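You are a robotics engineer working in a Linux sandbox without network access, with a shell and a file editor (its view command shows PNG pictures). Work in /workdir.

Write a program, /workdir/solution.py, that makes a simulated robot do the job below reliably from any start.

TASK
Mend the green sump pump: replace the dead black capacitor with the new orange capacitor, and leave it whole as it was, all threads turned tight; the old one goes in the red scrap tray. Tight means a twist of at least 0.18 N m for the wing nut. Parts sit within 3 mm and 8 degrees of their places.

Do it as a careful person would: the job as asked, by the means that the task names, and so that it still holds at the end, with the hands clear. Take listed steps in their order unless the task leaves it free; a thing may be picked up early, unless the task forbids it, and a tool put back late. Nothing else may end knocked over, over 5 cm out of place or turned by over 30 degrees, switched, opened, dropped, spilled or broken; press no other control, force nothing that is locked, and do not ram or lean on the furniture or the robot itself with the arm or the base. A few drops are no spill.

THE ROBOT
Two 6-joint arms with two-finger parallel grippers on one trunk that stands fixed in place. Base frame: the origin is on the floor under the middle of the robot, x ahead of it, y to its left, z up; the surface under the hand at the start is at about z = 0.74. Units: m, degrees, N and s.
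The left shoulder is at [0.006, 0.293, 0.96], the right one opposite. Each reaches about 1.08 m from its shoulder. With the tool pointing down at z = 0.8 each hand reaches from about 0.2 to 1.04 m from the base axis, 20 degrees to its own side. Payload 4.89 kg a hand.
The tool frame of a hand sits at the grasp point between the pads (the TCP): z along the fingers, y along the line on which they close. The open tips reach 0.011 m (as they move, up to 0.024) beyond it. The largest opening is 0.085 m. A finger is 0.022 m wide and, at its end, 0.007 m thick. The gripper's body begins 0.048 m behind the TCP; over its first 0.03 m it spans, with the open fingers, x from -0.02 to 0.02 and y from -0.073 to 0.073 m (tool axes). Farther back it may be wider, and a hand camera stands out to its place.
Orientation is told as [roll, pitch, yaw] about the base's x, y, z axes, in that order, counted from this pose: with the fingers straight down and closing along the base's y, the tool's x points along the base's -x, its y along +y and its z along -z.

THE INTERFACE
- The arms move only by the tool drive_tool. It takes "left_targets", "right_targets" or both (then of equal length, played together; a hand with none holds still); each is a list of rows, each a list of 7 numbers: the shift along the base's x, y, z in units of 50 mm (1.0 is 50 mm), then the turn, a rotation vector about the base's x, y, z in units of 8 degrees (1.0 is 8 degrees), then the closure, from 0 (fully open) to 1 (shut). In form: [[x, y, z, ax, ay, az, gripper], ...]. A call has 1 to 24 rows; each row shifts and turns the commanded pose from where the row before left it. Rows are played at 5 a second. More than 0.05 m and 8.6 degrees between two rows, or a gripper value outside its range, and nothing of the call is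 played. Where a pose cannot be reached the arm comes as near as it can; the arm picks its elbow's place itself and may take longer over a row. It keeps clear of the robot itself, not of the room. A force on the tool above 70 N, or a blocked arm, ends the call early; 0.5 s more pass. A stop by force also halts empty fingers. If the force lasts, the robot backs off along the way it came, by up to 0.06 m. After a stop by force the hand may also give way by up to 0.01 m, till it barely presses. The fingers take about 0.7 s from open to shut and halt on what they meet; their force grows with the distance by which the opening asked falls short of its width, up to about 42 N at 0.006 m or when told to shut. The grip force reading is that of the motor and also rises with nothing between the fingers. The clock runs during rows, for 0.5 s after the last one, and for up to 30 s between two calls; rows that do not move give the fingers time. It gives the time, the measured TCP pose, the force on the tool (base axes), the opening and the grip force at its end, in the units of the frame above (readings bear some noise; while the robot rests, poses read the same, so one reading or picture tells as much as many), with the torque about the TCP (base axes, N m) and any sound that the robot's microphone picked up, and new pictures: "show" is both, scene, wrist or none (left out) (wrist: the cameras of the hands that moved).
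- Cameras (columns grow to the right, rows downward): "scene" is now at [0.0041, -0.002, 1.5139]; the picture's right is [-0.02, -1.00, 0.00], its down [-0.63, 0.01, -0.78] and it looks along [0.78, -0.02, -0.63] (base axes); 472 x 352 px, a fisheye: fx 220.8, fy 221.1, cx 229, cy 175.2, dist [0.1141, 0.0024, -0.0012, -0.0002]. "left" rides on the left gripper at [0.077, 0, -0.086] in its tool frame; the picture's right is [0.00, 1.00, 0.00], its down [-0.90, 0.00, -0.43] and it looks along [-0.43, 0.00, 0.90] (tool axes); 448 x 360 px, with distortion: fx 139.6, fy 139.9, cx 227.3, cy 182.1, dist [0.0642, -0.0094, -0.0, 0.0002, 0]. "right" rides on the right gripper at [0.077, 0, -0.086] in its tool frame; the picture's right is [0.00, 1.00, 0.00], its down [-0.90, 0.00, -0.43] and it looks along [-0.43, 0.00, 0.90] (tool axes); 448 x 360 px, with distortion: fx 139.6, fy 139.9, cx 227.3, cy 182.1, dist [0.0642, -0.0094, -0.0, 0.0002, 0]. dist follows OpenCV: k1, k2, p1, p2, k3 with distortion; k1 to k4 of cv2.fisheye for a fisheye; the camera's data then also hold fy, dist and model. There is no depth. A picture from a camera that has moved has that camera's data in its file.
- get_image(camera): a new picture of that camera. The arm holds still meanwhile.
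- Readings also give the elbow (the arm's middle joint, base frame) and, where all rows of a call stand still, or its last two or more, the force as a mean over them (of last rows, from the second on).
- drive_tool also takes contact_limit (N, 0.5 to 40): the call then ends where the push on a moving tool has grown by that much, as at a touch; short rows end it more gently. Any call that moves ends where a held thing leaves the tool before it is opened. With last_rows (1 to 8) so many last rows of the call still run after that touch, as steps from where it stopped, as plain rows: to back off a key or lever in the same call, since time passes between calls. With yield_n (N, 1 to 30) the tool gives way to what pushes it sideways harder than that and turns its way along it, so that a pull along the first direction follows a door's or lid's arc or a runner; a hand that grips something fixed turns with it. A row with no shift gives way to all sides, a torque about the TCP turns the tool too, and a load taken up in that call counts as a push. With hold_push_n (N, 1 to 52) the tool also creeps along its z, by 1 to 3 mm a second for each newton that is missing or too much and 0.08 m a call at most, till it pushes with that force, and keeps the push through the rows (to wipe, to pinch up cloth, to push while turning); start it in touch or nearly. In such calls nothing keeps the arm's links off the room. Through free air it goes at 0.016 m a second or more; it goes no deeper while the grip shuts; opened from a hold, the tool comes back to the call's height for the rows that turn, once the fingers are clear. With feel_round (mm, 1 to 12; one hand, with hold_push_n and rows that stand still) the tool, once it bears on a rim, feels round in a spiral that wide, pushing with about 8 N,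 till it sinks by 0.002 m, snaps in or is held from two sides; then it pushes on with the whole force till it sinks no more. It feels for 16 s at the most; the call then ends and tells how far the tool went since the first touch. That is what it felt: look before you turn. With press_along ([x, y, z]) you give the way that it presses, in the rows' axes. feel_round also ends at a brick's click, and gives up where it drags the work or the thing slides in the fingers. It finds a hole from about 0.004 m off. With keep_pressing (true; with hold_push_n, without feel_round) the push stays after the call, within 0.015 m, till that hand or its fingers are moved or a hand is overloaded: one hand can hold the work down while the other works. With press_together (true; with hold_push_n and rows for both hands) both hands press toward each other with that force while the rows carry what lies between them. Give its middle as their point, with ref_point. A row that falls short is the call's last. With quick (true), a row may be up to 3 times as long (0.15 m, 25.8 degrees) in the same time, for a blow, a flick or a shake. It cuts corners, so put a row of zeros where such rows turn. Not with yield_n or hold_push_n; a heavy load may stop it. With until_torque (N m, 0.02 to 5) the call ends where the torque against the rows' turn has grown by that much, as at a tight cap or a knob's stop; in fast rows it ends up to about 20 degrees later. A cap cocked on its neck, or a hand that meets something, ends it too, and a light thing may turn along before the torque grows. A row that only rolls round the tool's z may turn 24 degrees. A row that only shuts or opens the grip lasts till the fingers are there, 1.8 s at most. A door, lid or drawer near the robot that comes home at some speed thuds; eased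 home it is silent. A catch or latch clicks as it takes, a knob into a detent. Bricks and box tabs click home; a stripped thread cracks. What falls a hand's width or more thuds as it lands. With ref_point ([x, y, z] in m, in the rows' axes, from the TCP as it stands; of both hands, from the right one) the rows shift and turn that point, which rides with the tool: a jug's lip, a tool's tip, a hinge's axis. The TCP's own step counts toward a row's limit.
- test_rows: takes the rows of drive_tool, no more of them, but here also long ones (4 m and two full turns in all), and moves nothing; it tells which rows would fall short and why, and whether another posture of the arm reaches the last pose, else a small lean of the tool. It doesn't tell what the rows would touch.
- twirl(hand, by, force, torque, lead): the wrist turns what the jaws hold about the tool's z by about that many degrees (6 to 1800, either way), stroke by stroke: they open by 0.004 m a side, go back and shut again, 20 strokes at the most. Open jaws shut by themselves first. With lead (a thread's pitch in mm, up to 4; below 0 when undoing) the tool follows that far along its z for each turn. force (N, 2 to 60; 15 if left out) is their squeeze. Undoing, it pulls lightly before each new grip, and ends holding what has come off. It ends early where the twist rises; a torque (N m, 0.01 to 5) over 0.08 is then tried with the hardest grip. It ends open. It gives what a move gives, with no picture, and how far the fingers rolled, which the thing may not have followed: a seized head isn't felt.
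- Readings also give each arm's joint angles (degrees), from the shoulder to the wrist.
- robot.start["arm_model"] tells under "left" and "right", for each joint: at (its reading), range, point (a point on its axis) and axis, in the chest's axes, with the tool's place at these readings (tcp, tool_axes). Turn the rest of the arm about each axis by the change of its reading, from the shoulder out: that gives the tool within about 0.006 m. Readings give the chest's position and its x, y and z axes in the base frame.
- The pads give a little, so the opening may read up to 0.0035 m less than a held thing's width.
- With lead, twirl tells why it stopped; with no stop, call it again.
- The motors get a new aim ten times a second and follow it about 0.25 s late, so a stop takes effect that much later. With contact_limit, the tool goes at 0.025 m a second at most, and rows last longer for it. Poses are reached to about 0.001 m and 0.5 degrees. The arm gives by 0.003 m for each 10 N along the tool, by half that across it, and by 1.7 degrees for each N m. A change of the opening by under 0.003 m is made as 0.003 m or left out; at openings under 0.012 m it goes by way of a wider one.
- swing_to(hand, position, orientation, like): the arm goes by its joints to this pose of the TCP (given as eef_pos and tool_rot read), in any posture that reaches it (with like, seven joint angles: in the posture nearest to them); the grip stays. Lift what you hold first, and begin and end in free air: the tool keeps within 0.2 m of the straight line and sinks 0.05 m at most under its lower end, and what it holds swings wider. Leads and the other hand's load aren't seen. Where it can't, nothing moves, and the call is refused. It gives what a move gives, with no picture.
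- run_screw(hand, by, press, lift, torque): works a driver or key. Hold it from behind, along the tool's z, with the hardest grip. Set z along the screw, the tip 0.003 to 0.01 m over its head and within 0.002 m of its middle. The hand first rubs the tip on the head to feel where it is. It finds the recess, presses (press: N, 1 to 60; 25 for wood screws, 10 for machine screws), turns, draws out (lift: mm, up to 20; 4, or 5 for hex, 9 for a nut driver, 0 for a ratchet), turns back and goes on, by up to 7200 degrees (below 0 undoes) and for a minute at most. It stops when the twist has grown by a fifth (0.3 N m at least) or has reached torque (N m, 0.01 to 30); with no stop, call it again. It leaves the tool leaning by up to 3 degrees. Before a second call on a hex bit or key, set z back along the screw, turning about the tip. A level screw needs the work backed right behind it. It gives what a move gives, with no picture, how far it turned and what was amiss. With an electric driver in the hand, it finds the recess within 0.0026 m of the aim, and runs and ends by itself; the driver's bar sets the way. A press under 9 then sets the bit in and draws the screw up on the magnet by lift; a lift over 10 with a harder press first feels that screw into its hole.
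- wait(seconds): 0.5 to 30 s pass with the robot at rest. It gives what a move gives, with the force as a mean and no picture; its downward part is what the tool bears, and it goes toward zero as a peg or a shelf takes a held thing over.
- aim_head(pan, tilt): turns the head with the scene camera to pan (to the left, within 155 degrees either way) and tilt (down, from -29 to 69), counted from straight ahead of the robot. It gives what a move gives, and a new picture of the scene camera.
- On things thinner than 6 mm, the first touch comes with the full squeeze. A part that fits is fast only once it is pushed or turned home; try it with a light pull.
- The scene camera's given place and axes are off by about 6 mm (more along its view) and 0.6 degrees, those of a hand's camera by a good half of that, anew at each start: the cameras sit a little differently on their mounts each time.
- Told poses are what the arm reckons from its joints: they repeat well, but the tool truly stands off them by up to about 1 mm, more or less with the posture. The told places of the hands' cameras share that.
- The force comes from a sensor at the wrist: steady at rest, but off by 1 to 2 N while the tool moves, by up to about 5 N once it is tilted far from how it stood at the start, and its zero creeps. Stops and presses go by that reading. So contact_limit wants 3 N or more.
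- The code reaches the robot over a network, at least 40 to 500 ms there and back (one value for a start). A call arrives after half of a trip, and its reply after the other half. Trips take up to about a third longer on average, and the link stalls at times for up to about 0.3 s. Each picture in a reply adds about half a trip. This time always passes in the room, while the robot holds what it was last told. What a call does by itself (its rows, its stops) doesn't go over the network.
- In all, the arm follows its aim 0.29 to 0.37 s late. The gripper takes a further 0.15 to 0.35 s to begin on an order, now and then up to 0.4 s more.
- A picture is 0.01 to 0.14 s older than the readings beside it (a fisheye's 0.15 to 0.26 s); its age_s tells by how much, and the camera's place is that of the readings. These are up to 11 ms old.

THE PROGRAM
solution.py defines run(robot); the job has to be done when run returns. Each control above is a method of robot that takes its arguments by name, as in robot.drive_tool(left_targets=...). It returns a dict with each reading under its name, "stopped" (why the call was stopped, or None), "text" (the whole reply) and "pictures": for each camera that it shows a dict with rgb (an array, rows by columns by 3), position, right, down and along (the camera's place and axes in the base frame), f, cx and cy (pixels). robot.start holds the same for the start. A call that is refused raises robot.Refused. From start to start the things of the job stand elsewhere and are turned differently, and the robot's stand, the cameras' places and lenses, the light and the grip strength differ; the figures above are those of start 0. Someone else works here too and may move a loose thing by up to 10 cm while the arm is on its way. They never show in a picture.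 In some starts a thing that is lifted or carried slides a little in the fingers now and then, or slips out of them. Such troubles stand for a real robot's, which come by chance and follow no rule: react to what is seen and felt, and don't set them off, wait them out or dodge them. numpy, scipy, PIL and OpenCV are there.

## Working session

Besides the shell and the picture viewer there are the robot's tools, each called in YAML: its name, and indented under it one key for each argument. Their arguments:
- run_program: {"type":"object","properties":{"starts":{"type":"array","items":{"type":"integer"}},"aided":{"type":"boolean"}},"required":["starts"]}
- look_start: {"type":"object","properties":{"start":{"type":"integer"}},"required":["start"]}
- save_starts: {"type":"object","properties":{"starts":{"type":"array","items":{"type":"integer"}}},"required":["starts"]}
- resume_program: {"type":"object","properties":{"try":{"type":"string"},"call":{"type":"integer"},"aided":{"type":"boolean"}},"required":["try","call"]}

Start 0 reads:
t: 0.0
left_eef_pos: [0.4636, 0.1009, 1.1801]
left_tool_rot: [0.0, 0.0, 0.0]
left_ft_force: [0.0, 0.0, 0.0]
left_torque: [0.0, 0.0, 0.0]
left_width: 0.0853
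left_finger_force: 0.1
left_joint angles: [23.2, 0.9, 0.0, 83.7, 84.6, 90.0, 23.2]
left_elbow: [0.0631, 0.4109, 1.3848]
right_eef_pos: [0.4432, -0.3441, 1.2417]
right_tool_rot: [0.0, -0.1, -0.1]
right_ft_force: [0.0, 0.0, 0.0]
right_torque: [0.0, 0.0, 0.0]
right_width: 0.0853
right_finger_force: 0.1
right_joint angles: [-8.9, -14.8, 0.0, 88.1, 73.3, 90.0, -8.8]
right_elbow: [-0.046, -0.396, 1.3711]
chest position: [0.0001, -0.0, 0.96]
chest axes: [[1.0, 0.0, 0.0], [0.0, 1.0, 0.0], [0.0, 0.0, 1.0]]
head pan, tilt: [-1.3, 39.1]
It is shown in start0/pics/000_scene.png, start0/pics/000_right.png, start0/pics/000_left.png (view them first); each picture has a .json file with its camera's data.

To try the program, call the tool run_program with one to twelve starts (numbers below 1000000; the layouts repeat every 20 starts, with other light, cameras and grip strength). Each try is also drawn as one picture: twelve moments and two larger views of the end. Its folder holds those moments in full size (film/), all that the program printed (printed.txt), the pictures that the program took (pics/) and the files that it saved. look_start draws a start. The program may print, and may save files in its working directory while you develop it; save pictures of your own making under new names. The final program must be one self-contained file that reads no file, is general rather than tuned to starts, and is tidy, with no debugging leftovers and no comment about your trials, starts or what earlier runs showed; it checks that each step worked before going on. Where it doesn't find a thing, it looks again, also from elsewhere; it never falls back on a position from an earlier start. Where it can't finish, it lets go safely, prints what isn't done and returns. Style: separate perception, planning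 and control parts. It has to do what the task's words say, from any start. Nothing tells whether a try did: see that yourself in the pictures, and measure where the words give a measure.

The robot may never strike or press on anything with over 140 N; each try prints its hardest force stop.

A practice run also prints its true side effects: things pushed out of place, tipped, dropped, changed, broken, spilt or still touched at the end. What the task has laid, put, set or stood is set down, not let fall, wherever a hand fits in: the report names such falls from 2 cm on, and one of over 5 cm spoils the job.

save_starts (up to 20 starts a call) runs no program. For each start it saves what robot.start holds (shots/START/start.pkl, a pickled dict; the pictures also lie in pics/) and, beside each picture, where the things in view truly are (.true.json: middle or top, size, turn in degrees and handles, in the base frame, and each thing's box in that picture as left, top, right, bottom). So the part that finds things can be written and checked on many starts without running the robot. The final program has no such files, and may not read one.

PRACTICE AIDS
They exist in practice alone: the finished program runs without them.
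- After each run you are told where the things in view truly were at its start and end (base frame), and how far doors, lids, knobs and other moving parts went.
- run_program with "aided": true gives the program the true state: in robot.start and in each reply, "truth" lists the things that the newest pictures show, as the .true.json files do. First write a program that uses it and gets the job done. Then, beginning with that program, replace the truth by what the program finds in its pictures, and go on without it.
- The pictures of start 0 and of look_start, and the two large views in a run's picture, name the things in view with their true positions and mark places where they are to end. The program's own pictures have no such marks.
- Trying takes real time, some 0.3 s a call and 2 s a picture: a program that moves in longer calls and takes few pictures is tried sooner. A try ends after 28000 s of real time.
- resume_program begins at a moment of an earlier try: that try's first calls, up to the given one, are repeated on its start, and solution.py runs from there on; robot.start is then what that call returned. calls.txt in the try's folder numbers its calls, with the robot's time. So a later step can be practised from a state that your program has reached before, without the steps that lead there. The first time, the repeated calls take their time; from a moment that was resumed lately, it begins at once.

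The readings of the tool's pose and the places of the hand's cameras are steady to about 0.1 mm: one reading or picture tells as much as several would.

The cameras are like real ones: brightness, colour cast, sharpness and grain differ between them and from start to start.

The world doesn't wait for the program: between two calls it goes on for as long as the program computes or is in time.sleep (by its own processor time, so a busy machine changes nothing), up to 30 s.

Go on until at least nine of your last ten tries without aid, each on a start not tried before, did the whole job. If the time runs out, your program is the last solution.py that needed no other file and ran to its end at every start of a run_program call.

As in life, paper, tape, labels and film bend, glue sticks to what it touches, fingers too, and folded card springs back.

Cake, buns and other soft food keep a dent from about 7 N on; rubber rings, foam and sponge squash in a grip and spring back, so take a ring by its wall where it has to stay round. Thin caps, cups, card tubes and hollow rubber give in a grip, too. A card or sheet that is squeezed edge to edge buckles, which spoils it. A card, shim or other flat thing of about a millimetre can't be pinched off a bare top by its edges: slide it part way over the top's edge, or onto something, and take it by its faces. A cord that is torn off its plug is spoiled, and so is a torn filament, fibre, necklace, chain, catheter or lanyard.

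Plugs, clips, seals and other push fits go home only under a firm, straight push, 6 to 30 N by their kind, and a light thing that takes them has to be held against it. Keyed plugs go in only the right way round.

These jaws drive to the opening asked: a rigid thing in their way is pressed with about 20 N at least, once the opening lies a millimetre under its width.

```bash
cd /workdir; ls -laR . | head -50; for f in start0/pics/*.json; do echo $f; cat $f; echo; done; nproc; free -g; python3 -V
```

```text
.:
total 16
drwxr-xr-x  4 agent agent 4096 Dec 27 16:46 .
drwxr-xr-x 22 root  root  4096 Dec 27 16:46 ..
drwxr-xr-x  2 agent agent 4096 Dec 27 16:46 pics
drwxr-xr-x  3 agent agent 4096 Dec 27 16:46 start0

./pics:
total 8
drwxr-xr-x 2 agent agent 4096 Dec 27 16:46 .
drwxr-xr-x 4 agent agent 4096 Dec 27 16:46 ..

./start0:
total 12
drwxr-xr-x 3 agent agent 4096 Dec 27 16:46 .
drwxr-xr-x 4 agent agent 4096 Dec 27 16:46 ..
drwxr-xr-x 2 agent agent 4096 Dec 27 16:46 pics

./start0/pics:
total 688
drwxr-xr-x 2 agent agent   4096 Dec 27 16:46 .
drwxr-xr-x 3 agent agent   4096 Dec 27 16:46 ..
-rw-r--r-- 1 agent agent    269 Jan  1  1970 000_left.json
-rw-r--r-- 1 agent agent 223277 Jan  1  1970 000_left.png
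-rw-r--r-- 1 agent agent    271 Jan  1  1970 000_right.json
-rw-r--r-- 1 agent agent 211176 Jan  1  1970 000_right.png
-rw-r--r-- 1 agent agent    275 Jan  1  1970 000_scene.json
-rw-r--r-- 1 agent agent 244450 Jan  1  1970 000_scene.png
start0/pics/000_left.json
{"position": [0.3869, 0.1006, 1.2659], "right": [-0.0003, 1.0, -0.0001], "down": [0.9024, 0.0003, 0.4308], "along": [0.4308, 0.0, -0.9024], "f": 139.6, "cx": 227.3, "cy": 182.1, "fy": 139.9, "dist": [0.0642, -0.0094, -0.0, 0.0002, 0], "model": "radial", "age_s": 0.038}
start0/pics/000_right.json
{"position": [0.366, -0.3433, 1.3285], "right": [0.0016, 1.0, 0.0003], "down": [0.9021, -0.0015, 0.4317], "along": [0.4317, -0.0004, -0.9021], "f": 139.6, "cx": 227.3, "cy": 182.1, "fy": 139.9, "dist": [0.0642, -0.0094, -0.0, 0.0002, 0], "model": "radial", "age_s": 0.03}
start0/pics/000_scene.json
{"position": [0.0041, -0.002, 1.5139], "right": [-0.022, -0.9998, 0.0], "down": [-0.6309, 0.0139, -0.7757], "along": [0.7755, -0.0171, -0.6311], "f": 220.8, "cx": 229.0, "cy": 175.2, "fy": 221.1, "dist": [0.1141, 0.0024, -0.0012, -0.0002], "model": "fisheye", "age_s": 0.218}
2
               total        used        free      shared  buff/cache   available
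Mem:               3           0           3           0           0           3
Swap:              0           0           0
Python 3.13.15
```

View /workdir/start0/pics/000_scene.png

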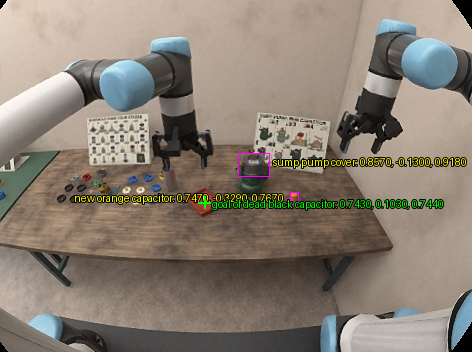

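View /workdir/start0/pics/000_right.png

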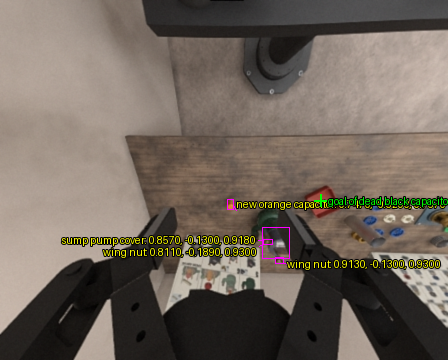

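View /workdir/start0/pics/000_left.png

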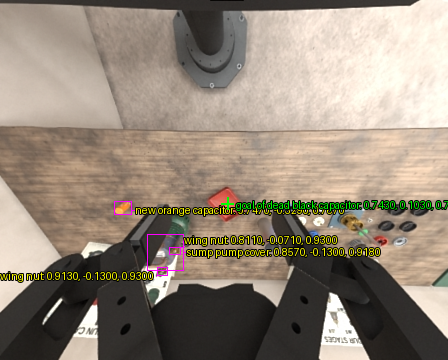

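save_starts:
  starts: [0,1,2,3,4,5,6,7,8,9,10,11,12,13,14,15,16,17,18,19]

```text
shots/0: start.pkl, pics/000_scene.true.json, pics/000_right.true.json, pics/000_left.true.json
shots/1: start.pkl, pics/000_scene.true.json, pics/000_right.true.json, pics/000_left.true.json
shots/2: start.pkl, pics/000_scene.true.json, pics/000_right.true.json, pics/000_left.true.json
shots/3: start.pkl, pics/000_scene.true.json, pics/000_right.true.json, pics/000_left.true.json
shots/4: start.pkl, pics/000_scene.true.json, pics/000_right.true.json, pics/000_left.true.json
shots/5: start.pkl, pics/000_scene.true.json, pics/000_right.true.json, pics/000_left.true.json
shots/6: start.pkl, pics/000_scene.true.json, pics/000_right.true.json, pics/000_left.true.json
shots/7: start.pkl, pics/000_scene.true.json, pics/000_right.true.json, pics/000_left.true.json
shots/8: start.pkl, pics/000_scene.true.json, pics/000_right.true.json, pics/000_left.true.json
shots/9: start.pkl, pics/000_scene.true.json, pics/000_right.true.json, pics/000_left.true.json
shots/10: start.pkl, pics/000_scene.true.json, pics/000_right.true.json, pics/000_left.true.json
shots/11: start.pkl, pics/000_scene.true.json, pics/000_right.true.json, pics/000_left.true.json
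shots/12: start.pkl, pics/000_scene.true.json, pics/000_right.true.json, pics/000_left.true.json
shots/13: start.pkl, pics/000_scene.true.json, pics/000_right.true.json, pics/000_left.true.json
shots/14: start.pkl, pics/000_scene.true.json, pics/000_right.true.json, pics/000_left.true.json
shots/15: start.pkl, pics/000_scene.true.json, pics/000_right.true.json, pics/000_left.true.json
shots/16: start.pkl, pics/000_scene.true.json, pics/000_right.true.json, pics/000_left.true.json
shots/17: start.pkl, pics/000_scene.true.json, pics/000_right.true.json, pics/000_left.true.json
shots/18: start.pkl, pics/000_scene.true.json, pics/000_right.true.json, pics/000_left.true.json
shots/19: start.pkl, pics/000_scene.true.json, pics/000_right.true.json, pics/000_left.true.json
```

look_start:
  start: 1

```text
t: 0.0
left_eef_pos: [0.519, 0.2128, 1.1598]
left_tool_rot: [0.0, 0.0, 0.0]
left_ft_force: [0.0, 0.0, 0.0]
left_torque: [0.0, 0.0, 0.0]
left_width: 0.0851
left_finger_force: 0.1
left_joint angles: [8.9, -0.8, 0.0, 88.4, 87.5, 90.0, 8.9]
left_elbow: [0.053, 0.4138, 1.385]
right_eef_pos: [0.534, -0.1695, 1.163]
right_tool_rot: [0.0, 0.0, 0.0]
right_ft_force: [0.0, 0.0, 0.0]
right_torque: [0.0, 0.0, 0.0]
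right_width: 0.0851
right_finger_force: 0.2
right_joint angles: [13.4, 3.7, 0.0, 83.3, 87.0, 90.0, 13.3]
right_elbow: [0.0851, -0.407, 1.3838]
chest position: [0.0, 0.0001, 0.9599]
chest axes: [[1.0, 0.0, 0.0], [0.0, 1.0, 0.0], [0.0, 0.0, 1.0]]
head pan, tilt: [18.6, 20.2]
pictures: runs/002_start1/pics/000_scene.png, runs/002_start1/pics/000_right.png, runs/002_start1/pics/000_left.png
```

```bash
cd /workdir; ls -R shots/0; for f in shots/0/pics/*.true.json; do echo $f; cat $f; echo; done; python3 -c "
import pickle
s=pickle.load(open('shots/0/start.pkl','rb'))
for k,v in s.items():
    if k=='pictures':
        for c,p in v.items(): print(c,{a:(b.shape if a=='rgb' else b) for a,b in p.items()})
    else: print(k,repr(v))
"
```

```text
shots/0:
pics
start.pkl

shots/0/pics:
000_left.json
000_left.png
000_left.true.json
000_right.json
000_right.png
000_right.true.json
000_scene.json
000_scene.png
000_scene.true.json
shots/0/pics/000_left.true.json
{"time_s": 0.0, "things": [{"name": "new orange capacitor", "centre": [0.747, -0.329, 0.767], "size": [0.03, 0.03, 0.055], "yaw": -178.0, "tilt": 0, "foot_top_z": [0.74, 0.795], "box": [114, 201, 131, 214]}, {"name": "sump pump cover", "centre": [0.857, -0.13, 0.918], "size": [0.137, 0.132, 0.092], "yaw": -90.0, "tilt": 0, "foot_top_z": [0.872, 0.964], "handles": [[0.845, -0.13, 0.956]], "box": [147, 234, 183, 270]}, {"name": "wing nut", "centre": [0.913, -0.13, 0.93], "size": [0.032, 0.015, 0.02], "yaw": -90.0, "tilt": 0, "foot_top_z": [0.92, 0.94], "box": [157, 267, 167, 275]}, {"name": "wing nut", "centre": [0.811, -0.071, 0.93], "size": [0.032, 0.015, 0.02], "yaw": -90.0, "tilt": 0, "foot_top_z": [0.92, 0.94], "box": [169, 247, 180, 254]}, {"name": "wing nut", "centre": [0.811, -0.189, 0.93], "size": [0.032, 0.015, 0.02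], "yaw": -90.0, "tilt": 0, "foot_top_z": [0.92, 0.94]}, {"name": "red scrap tray", "top": [0.743, 0.103, 0.744], "size": [0.104, 0.134], "yaw": -55.0}]}
shots/0/pics/000_right.true.json
{"time_s": 0.0, "things": [{"name": "new orange capacitor", "centre": [0.747, -0.329, 0.767], "size": [0.03, 0.03, 0.055], "yaw": -178.0, "tilt": 0, "foot_top_z": [0.74, 0.795], "box": [227, 199, 233, 209]}, {"name": "sump pump cover", "centre": [0.857, -0.13, 0.918], "size": [0.137, 0.132, 0.092], "yaw": -90.0, "tilt": 0, "foot_top_z": [0.872, 0.964], "handles": [[0.845, -0.13, 0.956]], "box": [262, 227, 289, 258]}, {"name": "wing nut", "centre": [0.913, -0.13, 0.93], "size": [0.032, 0.015, 0.02], "yaw": -90.0, "tilt": 0, "foot_top_z": [0.92, 0.94], "box": [275, 257, 283, 263]}, {"name": "wing nut", "centre": [0.811, -0.071, 0.93], "size": [0.032, 0.015, 0.02], "yaw": -90.0, "tilt": 0, "foot_top_z": [0.92, 0.94]}, {"name": "wing nut", "centre": [0.811, -0.189, 0.93], "size": [0.032, 0.015, 0.02], "yaw": -90.0, "tilt": 0, "foot_top_z": [0.92, 0.94], "box": [263, 239, 272, 244]}, {"name": "red scrap tray", "top": [0.743, 0.103, 0.744], "size": [0.104, 0.134], "yaw": -55.0}]}
shots/0/pics/000_scene.true.json
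{"time_s": 0.0, "things": [{"name": "new orange capacitor", "centre": [0.747, -0.329, 0.767], "size": [0.03, 0.03, 0.055], "yaw": -178.0, "tilt": 0, "foot_top_z": [0.74, 0.795], "box": [290, 192, 298, 204]}, {"name": "sump pump cover", "centre": [0.857, -0.13, 0.918], "size": [0.137, 0.132, 0.092], "yaw": -90.0, "tilt": 0, "foot_top_z": [0.872, 0.964], "handles": [[0.845, -0.13, 0.956]], "box": [238, 153, 269, 176]}, {"name": "wing nut", "centre": [0.913, -0.13, 0.93], "size": [0.032, 0.015, 0.02], "yaw": -90.0, "tilt": 0, "foot_top_z": [0.92, 0.94]}, {"name": "wing nut", "centre": [0.811, -0.071, 0.93], "size": [0.032, 0.015, 0.02], "yaw": -90.0, "tilt": 0, "foot_top_z": [0.92, 0.94]}, {"name": "wing nut", "centre": [0.811, -0.189, 0.93], "size": [0.032, 0.015, 0.02], "yaw": -90.0, "tilt": 0, "foot_top_z": [0.92, 0.94]}, {"name": "red scrap tray", "top": [0.743, 0.103, 0.744], "size": [0.104, 0.134], "yaw": -55.0}]}
stopped None
text 't: 0.0\nleft_eef_pos: [0.4636, 0.1009, 1.1801]\nleft_tool_rot: [0.0, 0.0, 0.0]\nleft_ft_force: [0.0, 0.0, 0.0]\nleft_torque: [0.0, 0.0, 0.0]\nleft_width: 0.0853\nleft_finger_force: 0.1\nleft_joint angles: [23.2, 0.9, 0.0, 83.7, 84.6, 90.0, 23.2]\nleft_elbow: [0.0631, 0.4109, 1.3848]\nright_eef_pos: [0.4432, -0.3441, 1.2417]\nright_tool_rot: [0.0, -0.1, -0.1]\nright_ft_force: [0.0, 0.0, 0.0]\nright_torque: [0.0, 0.0, 0.0]\nright_width: 0.0853\nright_finger_force: 0.1\nright_joint angles: [-8.9, -14.8, 0.0, 88.1, 73.3, 90.0, -8.8]\nright_elbow: [-0.046, -0.396, 1.3711]\nchest position: [0.0001, -0.0, 0.96]\nchest axes: [[1.0, 0.0, 0.0], [0.0, 1.0, 0.0], [0.0, 0.0, 1.0]]\nhead pan, tilt: [-1.3, 39.1]'
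t 0.0
left_eef_pos [0.4636, 0.1009, 1.1801]
left_tool_rot [0.0, 0.0, 0.0]
left_ft_force [0.0, 0.0, 0.0]
left_torque [0.0, 0.0, 0.0]
left_width 0.0853
left_finger_force 0.1
left_joint angles [23.2, 0.9, 0.0, 83.7, 84.6, 90.0, 23.2]
left_elbow [0.0631, 0.4109, 1.3848]
right_eef_pos [0.4432, -0.3441, 1.2417]
right_tool_rot [0.0, -0.1, -0.1]
right_ft_force [0.0, 0.0, 0.0]
right_torque [0.0, 0.0, 0.0]
right_width 0.0853
right_finger_force 0.1
right_joint angles [-8.9, -14.8, 0.0, 88.1, 73.3, 90.0, -8.8]
right_elbow [-0.046, -0.396, 1.3711]
chest position [0.0001, -0.0, 0.96]
chest axes [[1.0, 0.0, 0.0], [0.0, 1.0, 0.0], [0.0, 0.0, 1.0]]
head pan, tilt [-1.3, 39.1]
scene {'position': array([ 0.0041, -0.002 ,  1.5139]), 'right': array([-0.022 , -0.9998,  0.    ]), 'down': array([-0.6309,  0.0139, -0.7757]), 'along': array([ 0.7755, -0.0171, -0.6311]), 'f': 220.8, 'cx': 229.0, 'cy': 175.2, 'fy': 221.1, 'dist': array([ 0.1141,  0.0024, -0.0012, -0.0002]), 'model': 'fisheye', 'age_s': 0.218, 'rgb': (352, 472, 3)}
right {'position': array([ 0.366 , -0.3433,  1.3285]), 'right': array([1.6e-03, 1.0e+00, 3.0e-04]), 'down': array([ 0.9021, -0.0015,  0.4317]), 'along': array([ 4.317e-01, -4.000e-04, -9.021e-01]), 'f': 139.6, 'cx': 227.3, 'cy': 182.1, 'fy': 139.9, 'dist': array([ 0.0642, -0.0094, -0.    ,  0.0002,  0.    ]), 'model': 'radial', 'age_s': 0.03, 'rgb': (360, 448, 3)}
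left {'position': array([0.3869, 0.1006, 1.2659]), 'right': array([-3.e-04,  1.e+00, -1.e-04]), 'down': array([9.024e-01, 3.000e-04, 4.308e-01]), 'along': array([ 0.4308,  0.    , -0.9024]), 'f': 139.6, 'cx': 227.3, 'cy': 182.1, 'fy': 139.9, 'dist': array([ 0.0642, -0.0094, -0.    ,  0.0002,  0.    ]), 'model': 'radial', 'age_s': 0.038, 'rgb': (360, 448, 3)}
arm_model {'left': {'at': [23.24, 0.86, 0.0, 83.71, 84.58, 90.0, 23.23], 'range': [[-170.0, 170.0], [-95.0, 112.0], [0.0, 0.0], [2.0, 164.0], [-66.0, 273.0], [-170.0, 170.0], [-175.0, 175.0]], 'point': [[0.06, 0.42, 0.0], [0.0056, 0.2932, 0.0], [0.0056, 0.2932, 0.0], [0.0631, 0.411, 0.425], [0.4217, 0.2571, 0.462], [0.3716, 0.1404, 0.462], [0.4635, 0.1009, 0.3621]], 'axis': [[0.0, 0.0, -1.0], [0.3945, 0.9189, 0.0], [0.0, 0.0, 0.0], [0.3945, 0.9189, 0.0], [-0.3945, -0.9189, 0.0], [0.9189, -0.3945, 0.0002], [-0.0002, 0.0001, 1.0]], 'slides': [False, False, False, False, False, False, False], 'tcp': [0.4635, 0.1009, 0.22], 'tool_axes': [[-1.0, 0.0001, -0.0002], [0.0001, 1.0, -0.0001], [0.0002, -0.0001, -1.0]]}, 'right': {'at': [-8.86, -14.82, 0.0, 88.09, 73.32, 89.98, -8.75], 'range': [[-170.0, 170.0], [-95.0, 112.0], [0.0, 0.0], [2.0, 164.0], [-66.0, 273.0], [-170.0, 170.0], [-175.0, 175.0]], 'point': [[0.06, -0.42, 0.0], [0.0813, -0.2836, 0.0], [0.0813, -0.2836, 0.0], [-0.0463, -0.3963, 0.4109], [0.3246, -0.4542, 0.5237], [0.3442, -0.3287, 0.5237], [0.4431, -0.3441, 0.4238]], 'axis': [[0.0, 0.0, 1.0], [0.154, 0.9881, 0.0], [0.0, 0.0, 0.0], [0.154, 0.9881, 0.0], [-0.154, -0.9881, 0.0], [-0.9881, 0.154, -0.0009], [0.001, 0.0003, -1.0]], 'slides': [False, False, False, False, False, False, False], 'tcp': [0.4432, -0.344, 0.2817], 'tool_axes': [[-1.0, 0.0019, -0.001], [0.0019, 1.0, 0.0003], [0.001, 0.0003, -1.0]]}}
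```

View /workdir/runs/002_start1/pics/000_scene.png

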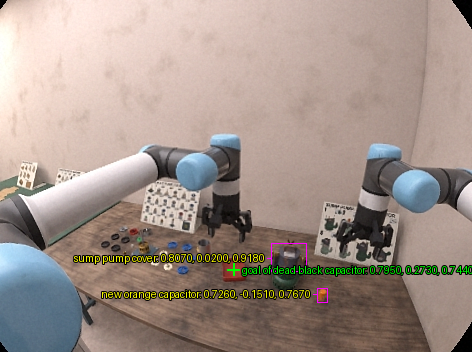

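```bash
cd /workdir; cat > tab.py <<'E'
import json,glob,pickle,numpy as np
for s in range(20):
    seen={}
    for c in ['scene','left','right']:
        for t in json.load(open(f'shots/{s}/pics/000_{c}.true.json'))['things']:
            key=(t['name'],tuple(t.get('centre',t.get('top'))))
            seen[key]=t
    st=pickle.load(open(f'shots/{s}/start.pkl','rb'))
    print('---',s,st['head pan, tilt'],st['left_eef_pos'],st['right_eef_pos'])
    for k,t in seen.items():
        print('  ',k,t['size'],t['yaw'],t.get('tilt'),t.get('foot_top_z'),t.get('handles',''))
E
python3 tab.py
python3 -c "
from PIL import Image
for k in range(2):
  W=Image.new('RGB',(472*4,352*3))
  for i in range(10):
    W.paste(Image.open(f'shots/{k*10+i}/pics/000_scene.png'),(472*(i%4),352*(i//4)))
  W.save(f'pics/all{k}.png')
"
```

```text
--- 0 [-1.3, 39.1] [0.4636, 0.1009, 1.1801] [0.4432, -0.3441, 1.2417]
   ('new orange capacitor', (0.747, -0.329, 0.767)) [0.03, 0.03, 0.055] -178.0 0 [0.74, 0.795] 
   ('sump pump cover', (0.857, -0.13, 0.918)) [0.137, 0.132, 0.092] -90.0 0 [0.872, 0.964] [[0.845, -0.13, 0.956]]
   ('wing nut', (0.913, -0.13, 0.93)) [0.032, 0.015, 0.02] -90.0 0 [0.92, 0.94] 
   ('wing nut', (0.811, -0.071, 0.93)) [0.032, 0.015, 0.02] -90.0 0 [0.92, 0.94] 
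   ('wing nut', (0.811, -0.189, 0.93)) [0.032, 0.015, 0.02] -90.0 0 [0.92, 0.94] 
   ('red scrap tray', (0.743, 0.103, 0.744)) [0.104, 0.134] -55.0 None None 
--- 1 [18.6, 20.2] [0.519, 0.2128, 1.1598] [0.534, -0.1695, 1.163]
   ('new orange capacitor', (0.726, -0.151, 0.767)) [0.03, 0.03, 0.055] 35.0 0 [0.74, 0.795] 
   ('sump pump cover', (0.807, 0.02, 0.918)) [0.137, 0.132, 0.092] -90.0 0 [0.872, 0.964] [[0.795, 0.02, 0.956]]
   ('wing nut', (0.863, 0.02, 0.93)) [0.032, 0.015, 0.02] -90.0 0 [0.92, 0.94] 
   ('wing nut', (0.761, 0.079, 0.93)) [0.032, 0.015, 0.02] -90.0 0 [0.92, 0.94] 
   ('wing nut', (0.761, -0.039, 0.93)) [0.032, 0.015, 0.02] -90.0 0 [0.92, 0.94] 
   ('red scrap tray', (0.795, 0.273, 0.744)) [0.104, 0.134] -68.0 None None 
--- 2 [24.7, 39.7] [0.5759, 0.3321, 1.1548] [0.5465, -0.2439, 1.1759]
   ('new orange capacitor', (0.813, 0.031, 0.767)) [0.03, 0.03, 0.055] 0.0 0 [0.74, 0.795] 
   ('sump pump cover', (0.707, 0.02, 0.918)) [0.137, 0.132, 0.092] -90.0 0 [0.872, 0.964] [[0.695, 0.02, 0.956]]
   ('wing nut', (0.763, 0.02, 0.93)) [0.032, 0.015, 0.02] -90.0 0 [0.92, 0.94] 
   ('wing nut', (0.661, 0.079, 0.93)) [0.032, 0.015, 0.02] -90.0 0 [0.92, 0.94] 
   ('wing nut', (0.661, -0.039, 0.93)) [0.032, 0.015, 0.02] -90.0 0 [0.92, 0.94] 
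   ('red scrap tray', (0.638, 0.235, 0.744)) [0.104, 0.134] -75.0 None None 
   ('casing tube', (0.705, 0.43, 0.809)) [0.06, 0.06, 0.137] -90.0 0 [0.74, 0.877] 
   ('red scrap tray', (0.638, 0.235, 0.755)) [0.11, 0.14, 0.03] -75.0 0 [0.74, 0.77] 
--- 3 [-8.0, 52.0] [0.518, 0.2141, 1.2181] [0.5325, -0.2792, 1.2125]
   ('new orange capacitor', (0.782, 0.01, 0.767)) [0.03, 0.03, 0.055] 137.0 0 [0.74, 0.795] 
   ('sump pump cover', (0.657, -0.08, 0.918)) [0.137, 0.132, 0.092] -90.0 0 [0.872, 0.964] [[0.645, -0.08, 0.956]]
   ('wing nut', (0.713, -0.08, 0.93)) [0.032, 0.015, 0.02] -90.0 0 [0.92, 0.94] 
   ('wing nut', (0.611, -0.021, 0.93)) [0.032, 0.015, 0.02] -90.0 0 [0.92, 0.94] 
   ('wing nut', (0.611, -0.139, 0.93)) [0.032, 0.015, 0.02] -90.0 0 [0.92, 0.94] 
   ('red scrap tray', (0.513, 0.118, 0.744)) [0.104, 0.134] -59.0 None None 
   ('casing tube', (0.655, 0.33, 0.809)) [0.06, 0.06, 0.137] -90.0 0 [0.74, 0.877] 
--- 4 [9.8, 47.7] [0.3731, 0.1053, 1.2471] [0.4838, -0.2835, 1.2276]
   ('new orange capacitor', (0.647, -0.112, 0.767)) [0.03, 0.03, 0.055] -179.0 0 [0.74, 0.795] 
   ('sump pump cover', (0.757, -0.03, 0.918)) [0.137, 0.132, 0.092] -90.0 0 [0.872, 0.964] [[0.745, -0.03, 0.956]]
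   ('wing nut', (0.813, -0.03, 0.93)) [0.032, 0.015, 0.02] -90.0 0 [0.92, 0.94] 
   ('wing nut', (0.711, 0.029, 0.93)) [0.032, 0.015, 0.02] -90.0 0 [0.92, 0.94] 
   ('wing nut', (0.711, -0.089, 0.93)) [0.032, 0.015, 0.02] -90.0 0 [0.92, 0.94] 
   ('red scrap tray', (0.664, 0.167, 0.744)) [0.104, 0.134] -106.0 None None 
--- 5 [-1.0, 46.0] [0.437, 0.1844, 1.2253] [0.4543, -0.1371, 1.2029]
   ('new orange capacitor', (0.728, -0.149, 0.767)) [0.03, 0.03, 0.055] 16.0 0 [0.74, 0.795] 
   ('sump pump cover', (0.607, 0.02, 0.918)) [0.137, 0.132, 0.092] -90.0 0 [0.872, 0.964] [[0.595, 0.02, 0.956]]
   ('wing nut', (0.663, 0.02, 0.93)) [0.032, 0.015, 0.02] -90.0 0 [0.92, 0.94] 
   ('wing nut', (0.561, 0.079, 0.93)) [0.032, 0.015, 0.02] -90.0 0 [0.92, 0.94] 
   ('wing nut', (0.561, -0.039, 0.93)) [0.032, 0.015, 0.02] -90.0 0 [0.92, 0.94] 
   ('red scrap tray', (0.689, 0.204, 0.744)) [0.104, 0.134] -125.0 None None 
--- 6 [16.1, 48.5] [0.5392, 0.2455, 1.1943] [0.5091, -0.2336, 1.1643]
   ('new orange capacitor', (0.809, 0.051, 0.767)) [0.03, 0.03, 0.055] -111.0 0 [0.74, 0.795] 
   ('sump pump cover', (0.657, 0.02, 0.918)) [0.137, 0.132, 0.092] -90.0 0 [0.872, 0.964] [[0.645, 0.02, 0.956]]
   ('wing nut', (0.713, 0.02, 0.93)) [0.032, 0.015, 0.02] -90.0 0 [0.92, 0.94] 
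   ('wing nut', (0.611, 0.079, 0.93)) [0.032, 0.015, 0.02] -90.0 0 [0.92, 0.94] 
   ('wing nut', (0.611, -0.039, 0.93)) [0.032, 0.015, 0.02] -90.0 0 [0.92, 0.94] 
   ('red scrap tray', (0.598, 0.235, 0.744)) [0.104, 0.134] -77.0 None None 
   ('casing tube', (0.655, 0.43, 0.809)) [0.06, 0.06, 0.137] -90.0 0 [0.74, 0.877] 
--- 7 [1.2, 41.0] [0.5206, 0.2079, 1.1561] [0.5099, -0.2323, 1.1971]
   ('new orange capacitor', (0.884, -0.227, 0.767)) [0.03, 0.03, 0.055] 110.0 0 [0.74, 0.795] 
   ('sump pump cover', (0.807, -0.08, 0.918)) [0.137, 0.132, 0.092] -90.0 0 [0.872, 0.964] [[0.795, -0.08, 0.956]]
   ('wing nut', (0.863, -0.08, 0.93)) [0.032, 0.015, 0.02] -90.0 0 [0.92, 0.94] 
   ('wing nut', (0.761, -0.139, 0.93)) [0.032, 0.015, 0.02] -90.0 0 [0.92, 0.94] 
   ('red scrap tray', (0.752, 0.126, 0.744)) [0.104, 0.134] -125.0 None None 
--- 8 [9.0, 43.4] [0.538, 0.1579, 1.1618] [0.5417, -0.2716, 1.1882]
   ('new orange capacitor', (0.618, -0.145, 0.767)) [0.03, 0.03, 0.055] 6.0 0 [0.74, 0.795] 
   ('sump pump cover', (0.757, -0.03, 0.918)) [0.137, 0.132, 0.092] -90.0 0 [0.872, 0.964] [[0.745, -0.03, 0.956]]
   ('wing nut', (0.711, 0.029, 0.93)) [0.032, 0.015, 0.02] -90.0 0 [0.92, 0.94] 
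   ('wing nut', (0.711, -0.089, 0.93)) [0.032, 0.015, 0.02] -90.0 0 [0.92, 0.94] 
   ('red scrap tray', (0.627, 0.201, 0.744)) [0.104, 0.134] -95.0 None None 
   ('red scrap tray', (0.627, 0.201, 0.755)) [0.11, 0.14, 0.03] -95.0 0 [0.74, 0.77] 
--- 9 [11.3, 49.6] [0.5585, 0.3222, 1.1749] [0.4528, -0.1412, 1.2393]
   ('new orange capacitor', (0.595, -0.087, 0.767)) [0.03, 0.03, 0.055] 150.0 0 [0.74, 0.795] 
   ('sump pump cover', (0.757, 0.02, 0.918)) [0.137, 0.132, 0.092] -90.0 0 [0.872, 0.964] [[0.745, 0.02, 0.956]]
   ('wing nut', (0.813, 0.02, 0.93)) [0.032, 0.015, 0.02] -90.0 0 [0.92, 0.94] 
   ('wing nut', (0.711, 0.079, 0.93)) [0.032, 0.015, 0.02] -90.0 0 [0.92, 0.94] 
   ('wing nut', (0.711, -0.039, 0.93)) [0.032, 0.015, 0.02] -90.0 0 [0.92, 0.94] 
   ('red scrap tray', (0.808, 0.201, 0.744)) [0.104, 0.134] -85.0 None None 
   ('casing tube', (0.755, 0.43, 0.809)) [0.06, 0.06, 0.137] -90.0 0 [0.74, 0.877] 
--- 10 [6.6, 46.2] [0.4474, 0.1575, 1.2014] [0.5092, -0.2344, 1.2014]
   ('new orange capacitor', (0.832, -0.022, 0.767)) [0.03, 0.03, 0.055] 156.0 0 [0.74, 0.795] 
   ('sump pump cover', (0.657, -0.03, 0.918)) [0.137, 0.132, 0.092] -90.0 0 [0.872, 0.964] [[0.645, -0.03, 0.956]]
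   ('wing nut', (0.611, 0.029, 0.93)) [0.032, 0.015, 0.02] -90.0 0 [0.92, 0.94] 
   ('wing nut', (0.611, -0.089, 0.93)) [0.032, 0.015, 0.02] -90.0 0 [0.92, 0.94] 
   ('red scrap tray', (0.686, 0.174, 0.744)) [0.104, 0.134] -66.0 None None 
--- 11 [3.2, 42.9] [0.5062, 0.2398, 1.2258] [0.5387, -0.1551, 1.1714]
   ('new orange capacitor', (0.739, -0.133, 0.767)) [0.03, 0.03, 0.055] -141.0 0 [0.74, 0.795] 
   ('sump pump cover', (0.657, 0.02, 0.918)) [0.137, 0.132, 0.092] -90.0 0 [0.872, 0.964] [[0.645, 0.02, 0.956]]
   ('wing nut', (0.713, 0.02, 0.93)) [0.032, 0.015, 0.02] -90.0 0 [0.92, 0.94] 
   ('wing nut', (0.611, 0.079, 0.93)) [0.032, 0.015, 0.02] -90.0 0 [0.92, 0.94] 
   ('wing nut', (0.611, -0.039, 0.93)) [0.032, 0.015, 0.02] -90.0 0 [0.92, 0.94] 
   ('red scrap tray', (0.733, 0.256, 0.744)) [0.104, 0.134] -119.0 None None 
   ('green sump pump', (0.654, 0.008, 0.836)) [0.186, 0.141, 0.192] -90.0 0 [0.74, 0.932] 
--- 12 [1.3, 43.8] [0.5169, 0.2179, 1.1846] [0.4989, -0.2558, 1.2334]
   ('new orange capacitor', (0.864, -0.07, 0.767)) [0.03, 0.03, 0.055] 19.0 0 [0.74, 0.795] 
   ('sump pump cover', (0.707, -0.08, 0.918)) [0.137, 0.132, 0.092] -90.0 0 [0.872, 0.964] [[0.695, -0.08, 0.956]]
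   ('wing nut', (0.763, -0.08, 0.93)) [0.032, 0.015, 0.02] -90.0 0 [0.92, 0.94] 
   ('wing nut', (0.661, -0.021, 0.93)) [0.032, 0.015, 0.02] -90.0 0 [0.92, 0.94] 
   ('wing nut', (0.661, -0.139, 0.93)) [0.032, 0.015, 0.02] -90.0 0 [0.92, 0.94] 
   ('red scrap tray', (0.61, 0.089, 0.744)) [0.104, 0.134] -89.0 None None 
   ('casing tube', (0.705, 0.33, 0.809)) [0.06, 0.06, 0.137] -90.0 0 [0.74, 0.877] 
--- 13 [7.4, 49.3] [0.5368, 0.1614, 1.1763] [0.4638, -0.3142, 1.2083]
   ('new orange capacitor', (0.828, -0.053, 0.767)) [0.03, 0.03, 0.055] 32.0 0 [0.74, 0.795] 
   ('sump pump cover', (0.707, -0.13, 0.918)) [0.137, 0.132, 0.092] -90.0 0 [0.872, 0.964] [[0.695, -0.13, 0.956]]
   ('wing nut', (0.763, -0.13, 0.93)) [0.032, 0.015, 0.02] -90.0 0 [0.92, 0.94] 
   ('wing nut', (0.661, -0.071, 0.93)) [0.032, 0.015, 0.02] -90.0 0 [0.92, 0.94] 
   ('wing nut', (0.661, -0.189, 0.93)) [0.032, 0.015, 0.02] -90.0 0 [0.92, 0.94] 
   ('red scrap tray', (0.593, 0.101, 0.744)) [0.104, 0.134] -110.0 None None 
   ('casing tube', (0.705, 0.28, 0.809)) [0.06, 0.06, 0.137] -90.0 0 [0.74, 0.877] 
   ('red scrap tray', (0.593, 0.101, 0.755)) [0.11, 0.14, 0.03] -110.0 0 [0.74, 0.77] 
--- 14 [-6.8, 46.9] [0.5119, 0.2288, 1.1794] [0.5036, -0.2476, 1.1503]
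   ('new orange capacitor', (0.651, -0.226, 0.767)) [0.03, 0.03, 0.055] 28.0 0 [0.74, 0.795] 
   ('sump pump cover', (0.757, -0.03, 0.918)) [0.137, 0.132, 0.092] -90.0 0 [0.872, 0.964] [[0.745, -0.03, 0.956]]
   ('wing nut', (0.711, 0.029, 0.93)) [0.032, 0.015, 0.02] -90.0 0 [0.92, 0.94] 
   ('wing nut', (0.711, -0.089, 0.93)) [0.032, 0.015, 0.02] -90.0 0 [0.92, 0.94] 
   ('red scrap tray', (0.618, 0.179, 0.744)) [0.104, 0.134] -80.0 None None 
   ('red scrap tray', (0.618, 0.179, 0.755)) [0.11, 0.14, 0.03] -80.0 0 [0.74, 0.77] 
--- 15 [6.3, 44.6] [0.4998, 0.2526, 1.2386] [0.4524, -0.1421, 1.2038]
   ('new orange capacitor', (0.594, -0.104, 0.767)) [0.03, 0.03, 0.055] -101.0 0 [0.74, 0.795] 
   ('sump pump cover', (0.707, 0.02, 0.918)) [0.137, 0.132, 0.092] -90.0 0 [0.872, 0.964] [[0.695, 0.02, 0.956]]
   ('wing nut', (0.763, 0.02, 0.93)) [0.032, 0.015, 0.02] -90.0 0 [0.92, 0.94] 
   ('wing nut', (0.661, 0.079, 0.93)) [0.032, 0.015, 0.02] -90.0 0 [0.92, 0.94] 
   ('wing nut', (0.661, -0.039, 0.93)) [0.032, 0.015, 0.02] -90.0 0 [0.92, 0.94] 
   ('red scrap tray', (0.575, 0.202, 0.744)) [0.104, 0.134] -96.0 None None 
--- 16 [11.2, 43.0] [0.5009, 0.2515, 1.2016] [0.5294, -0.1848, 1.193]
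   ('new orange capacitor', (0.648, -0.127, 0.767)) [0.03, 0.03, 0.055] 95.0 0 [0.74, 0.795] 
   ('sump pump cover', (0.757, 0.02, 0.918)) [0.137, 0.132, 0.092] -90.0 0 [0.872, 0.964] [[0.745, 0.02, 0.956]]
   ('wing nut', (0.711, 0.079, 0.93)) [0.032, 0.015, 0.02] -90.0 0 [0.92, 0.94] 
   ('wing nut', (0.711, -0.039, 0.93)) [0.032, 0.015, 0.02] -90.0 0 [0.92, 0.94] 
   ('red scrap tray', (0.652, 0.214, 0.744)) [0.104, 0.134] -83.0 None None 
--- 17 [9.0, 39.6] [0.5645, 0.28, 1.1657] [0.5357, -0.1649, 1.1482]
   ('new orange capacitor', (0.799, 0.149, 0.767)) [0.03, 0.03, 0.055] -161.0 0 [0.74, 0.795] 
   ('sump pump cover', (0.757, 0.02, 0.918)) [0.137, 0.132, 0.092] -90.0 0 [0.872, 0.964] [[0.745, 0.02, 0.956]]
   ('wing nut', (0.711, 0.079, 0.93)) [0.032, 0.015, 0.02] -90.0 0 [0.92, 0.94] 
   ('wing nut', (0.711, -0.039, 0.93)) [0.032, 0.015, 0.02] -90.0 0 [0.92, 0.94] 
   ('red scrap tray', (0.747, 0.266, 0.744)) [0.104, 0.134] -120.0 None None 
   ('casing tube', (0.755, 0.43, 0.809)) [0.06, 0.06, 0.137] -90.0 0 [0.74, 0.877] 
   ('green sump pump', (0.753, 0.008, 0.836)) [0.186, 0.141, 0.192] -90.0 0 [0.74, 0.932] 
--- 18 [-22.3, 40.0] [0.5217, 0.2051, 1.2049] [0.4466, -0.159, 1.2466]
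   ('new orange capacitor', (0.63, -0.112, 0.767)) [0.03, 0.03, 0.055] 58.0 0 [0.74, 0.795] 
   ('sump pump cover', (0.757, -0.03, 0.918)) [0.137, 0.132, 0.092] -90.0 0 [0.872, 0.964] [[0.745, -0.03, 0.956]]
   ('wing nut', (0.813, -0.03, 0.93)) [0.032, 0.015, 0.02] -90.0 0 [0.92, 0.94] 
   ('wing nut', (0.711, -0.089, 0.93)) [0.032, 0.015, 0.02] -90.0 0 [0.92, 0.94] 
   ('red scrap tray', (0.8, 0.154, 0.744)) [0.104, 0.134] -66.0 None None 
--- 19 [-27.0, 31.2] [0.4453, 0.162, 1.2101] [0.5186, -0.2129, 1.1445]
   ('new orange capacitor', (0.492, -0.009, 0.767)) [0.03, 0.03, 0.055] 99.0 0 [0.74, 0.795] 
   ('sump pump cover', (0.607, -0.08, 0.918)) [0.137, 0.132, 0.092] -90.0 0 [0.872, 0.964] [[0.595, -0.08, 0.956]]
   ('wing nut', (0.663, -0.08, 0.93)) [0.032, 0.015, 0.02] -90.0 0 [0.92, 0.94] 
   ('wing nut', (0.561, -0.021, 0.93)) [0.032, 0.015, 0.02] -90.0 0 [0.92, 0.94] 
   ('wing nut', (0.561, -0.139, 0.93)) [0.032, 0.015, 0.02] -90.0 0 [0.92, 0.94] 
   ('red scrap tray', (0.517, 0.131, 0.744)) [0.104, 0.134] -87.0 None None 
   ('green sump pump', (0.603, -0.092, 0.836)) [0.186, 0.141, 0.192] -90.0 0 [0.74, 0.932] 
```

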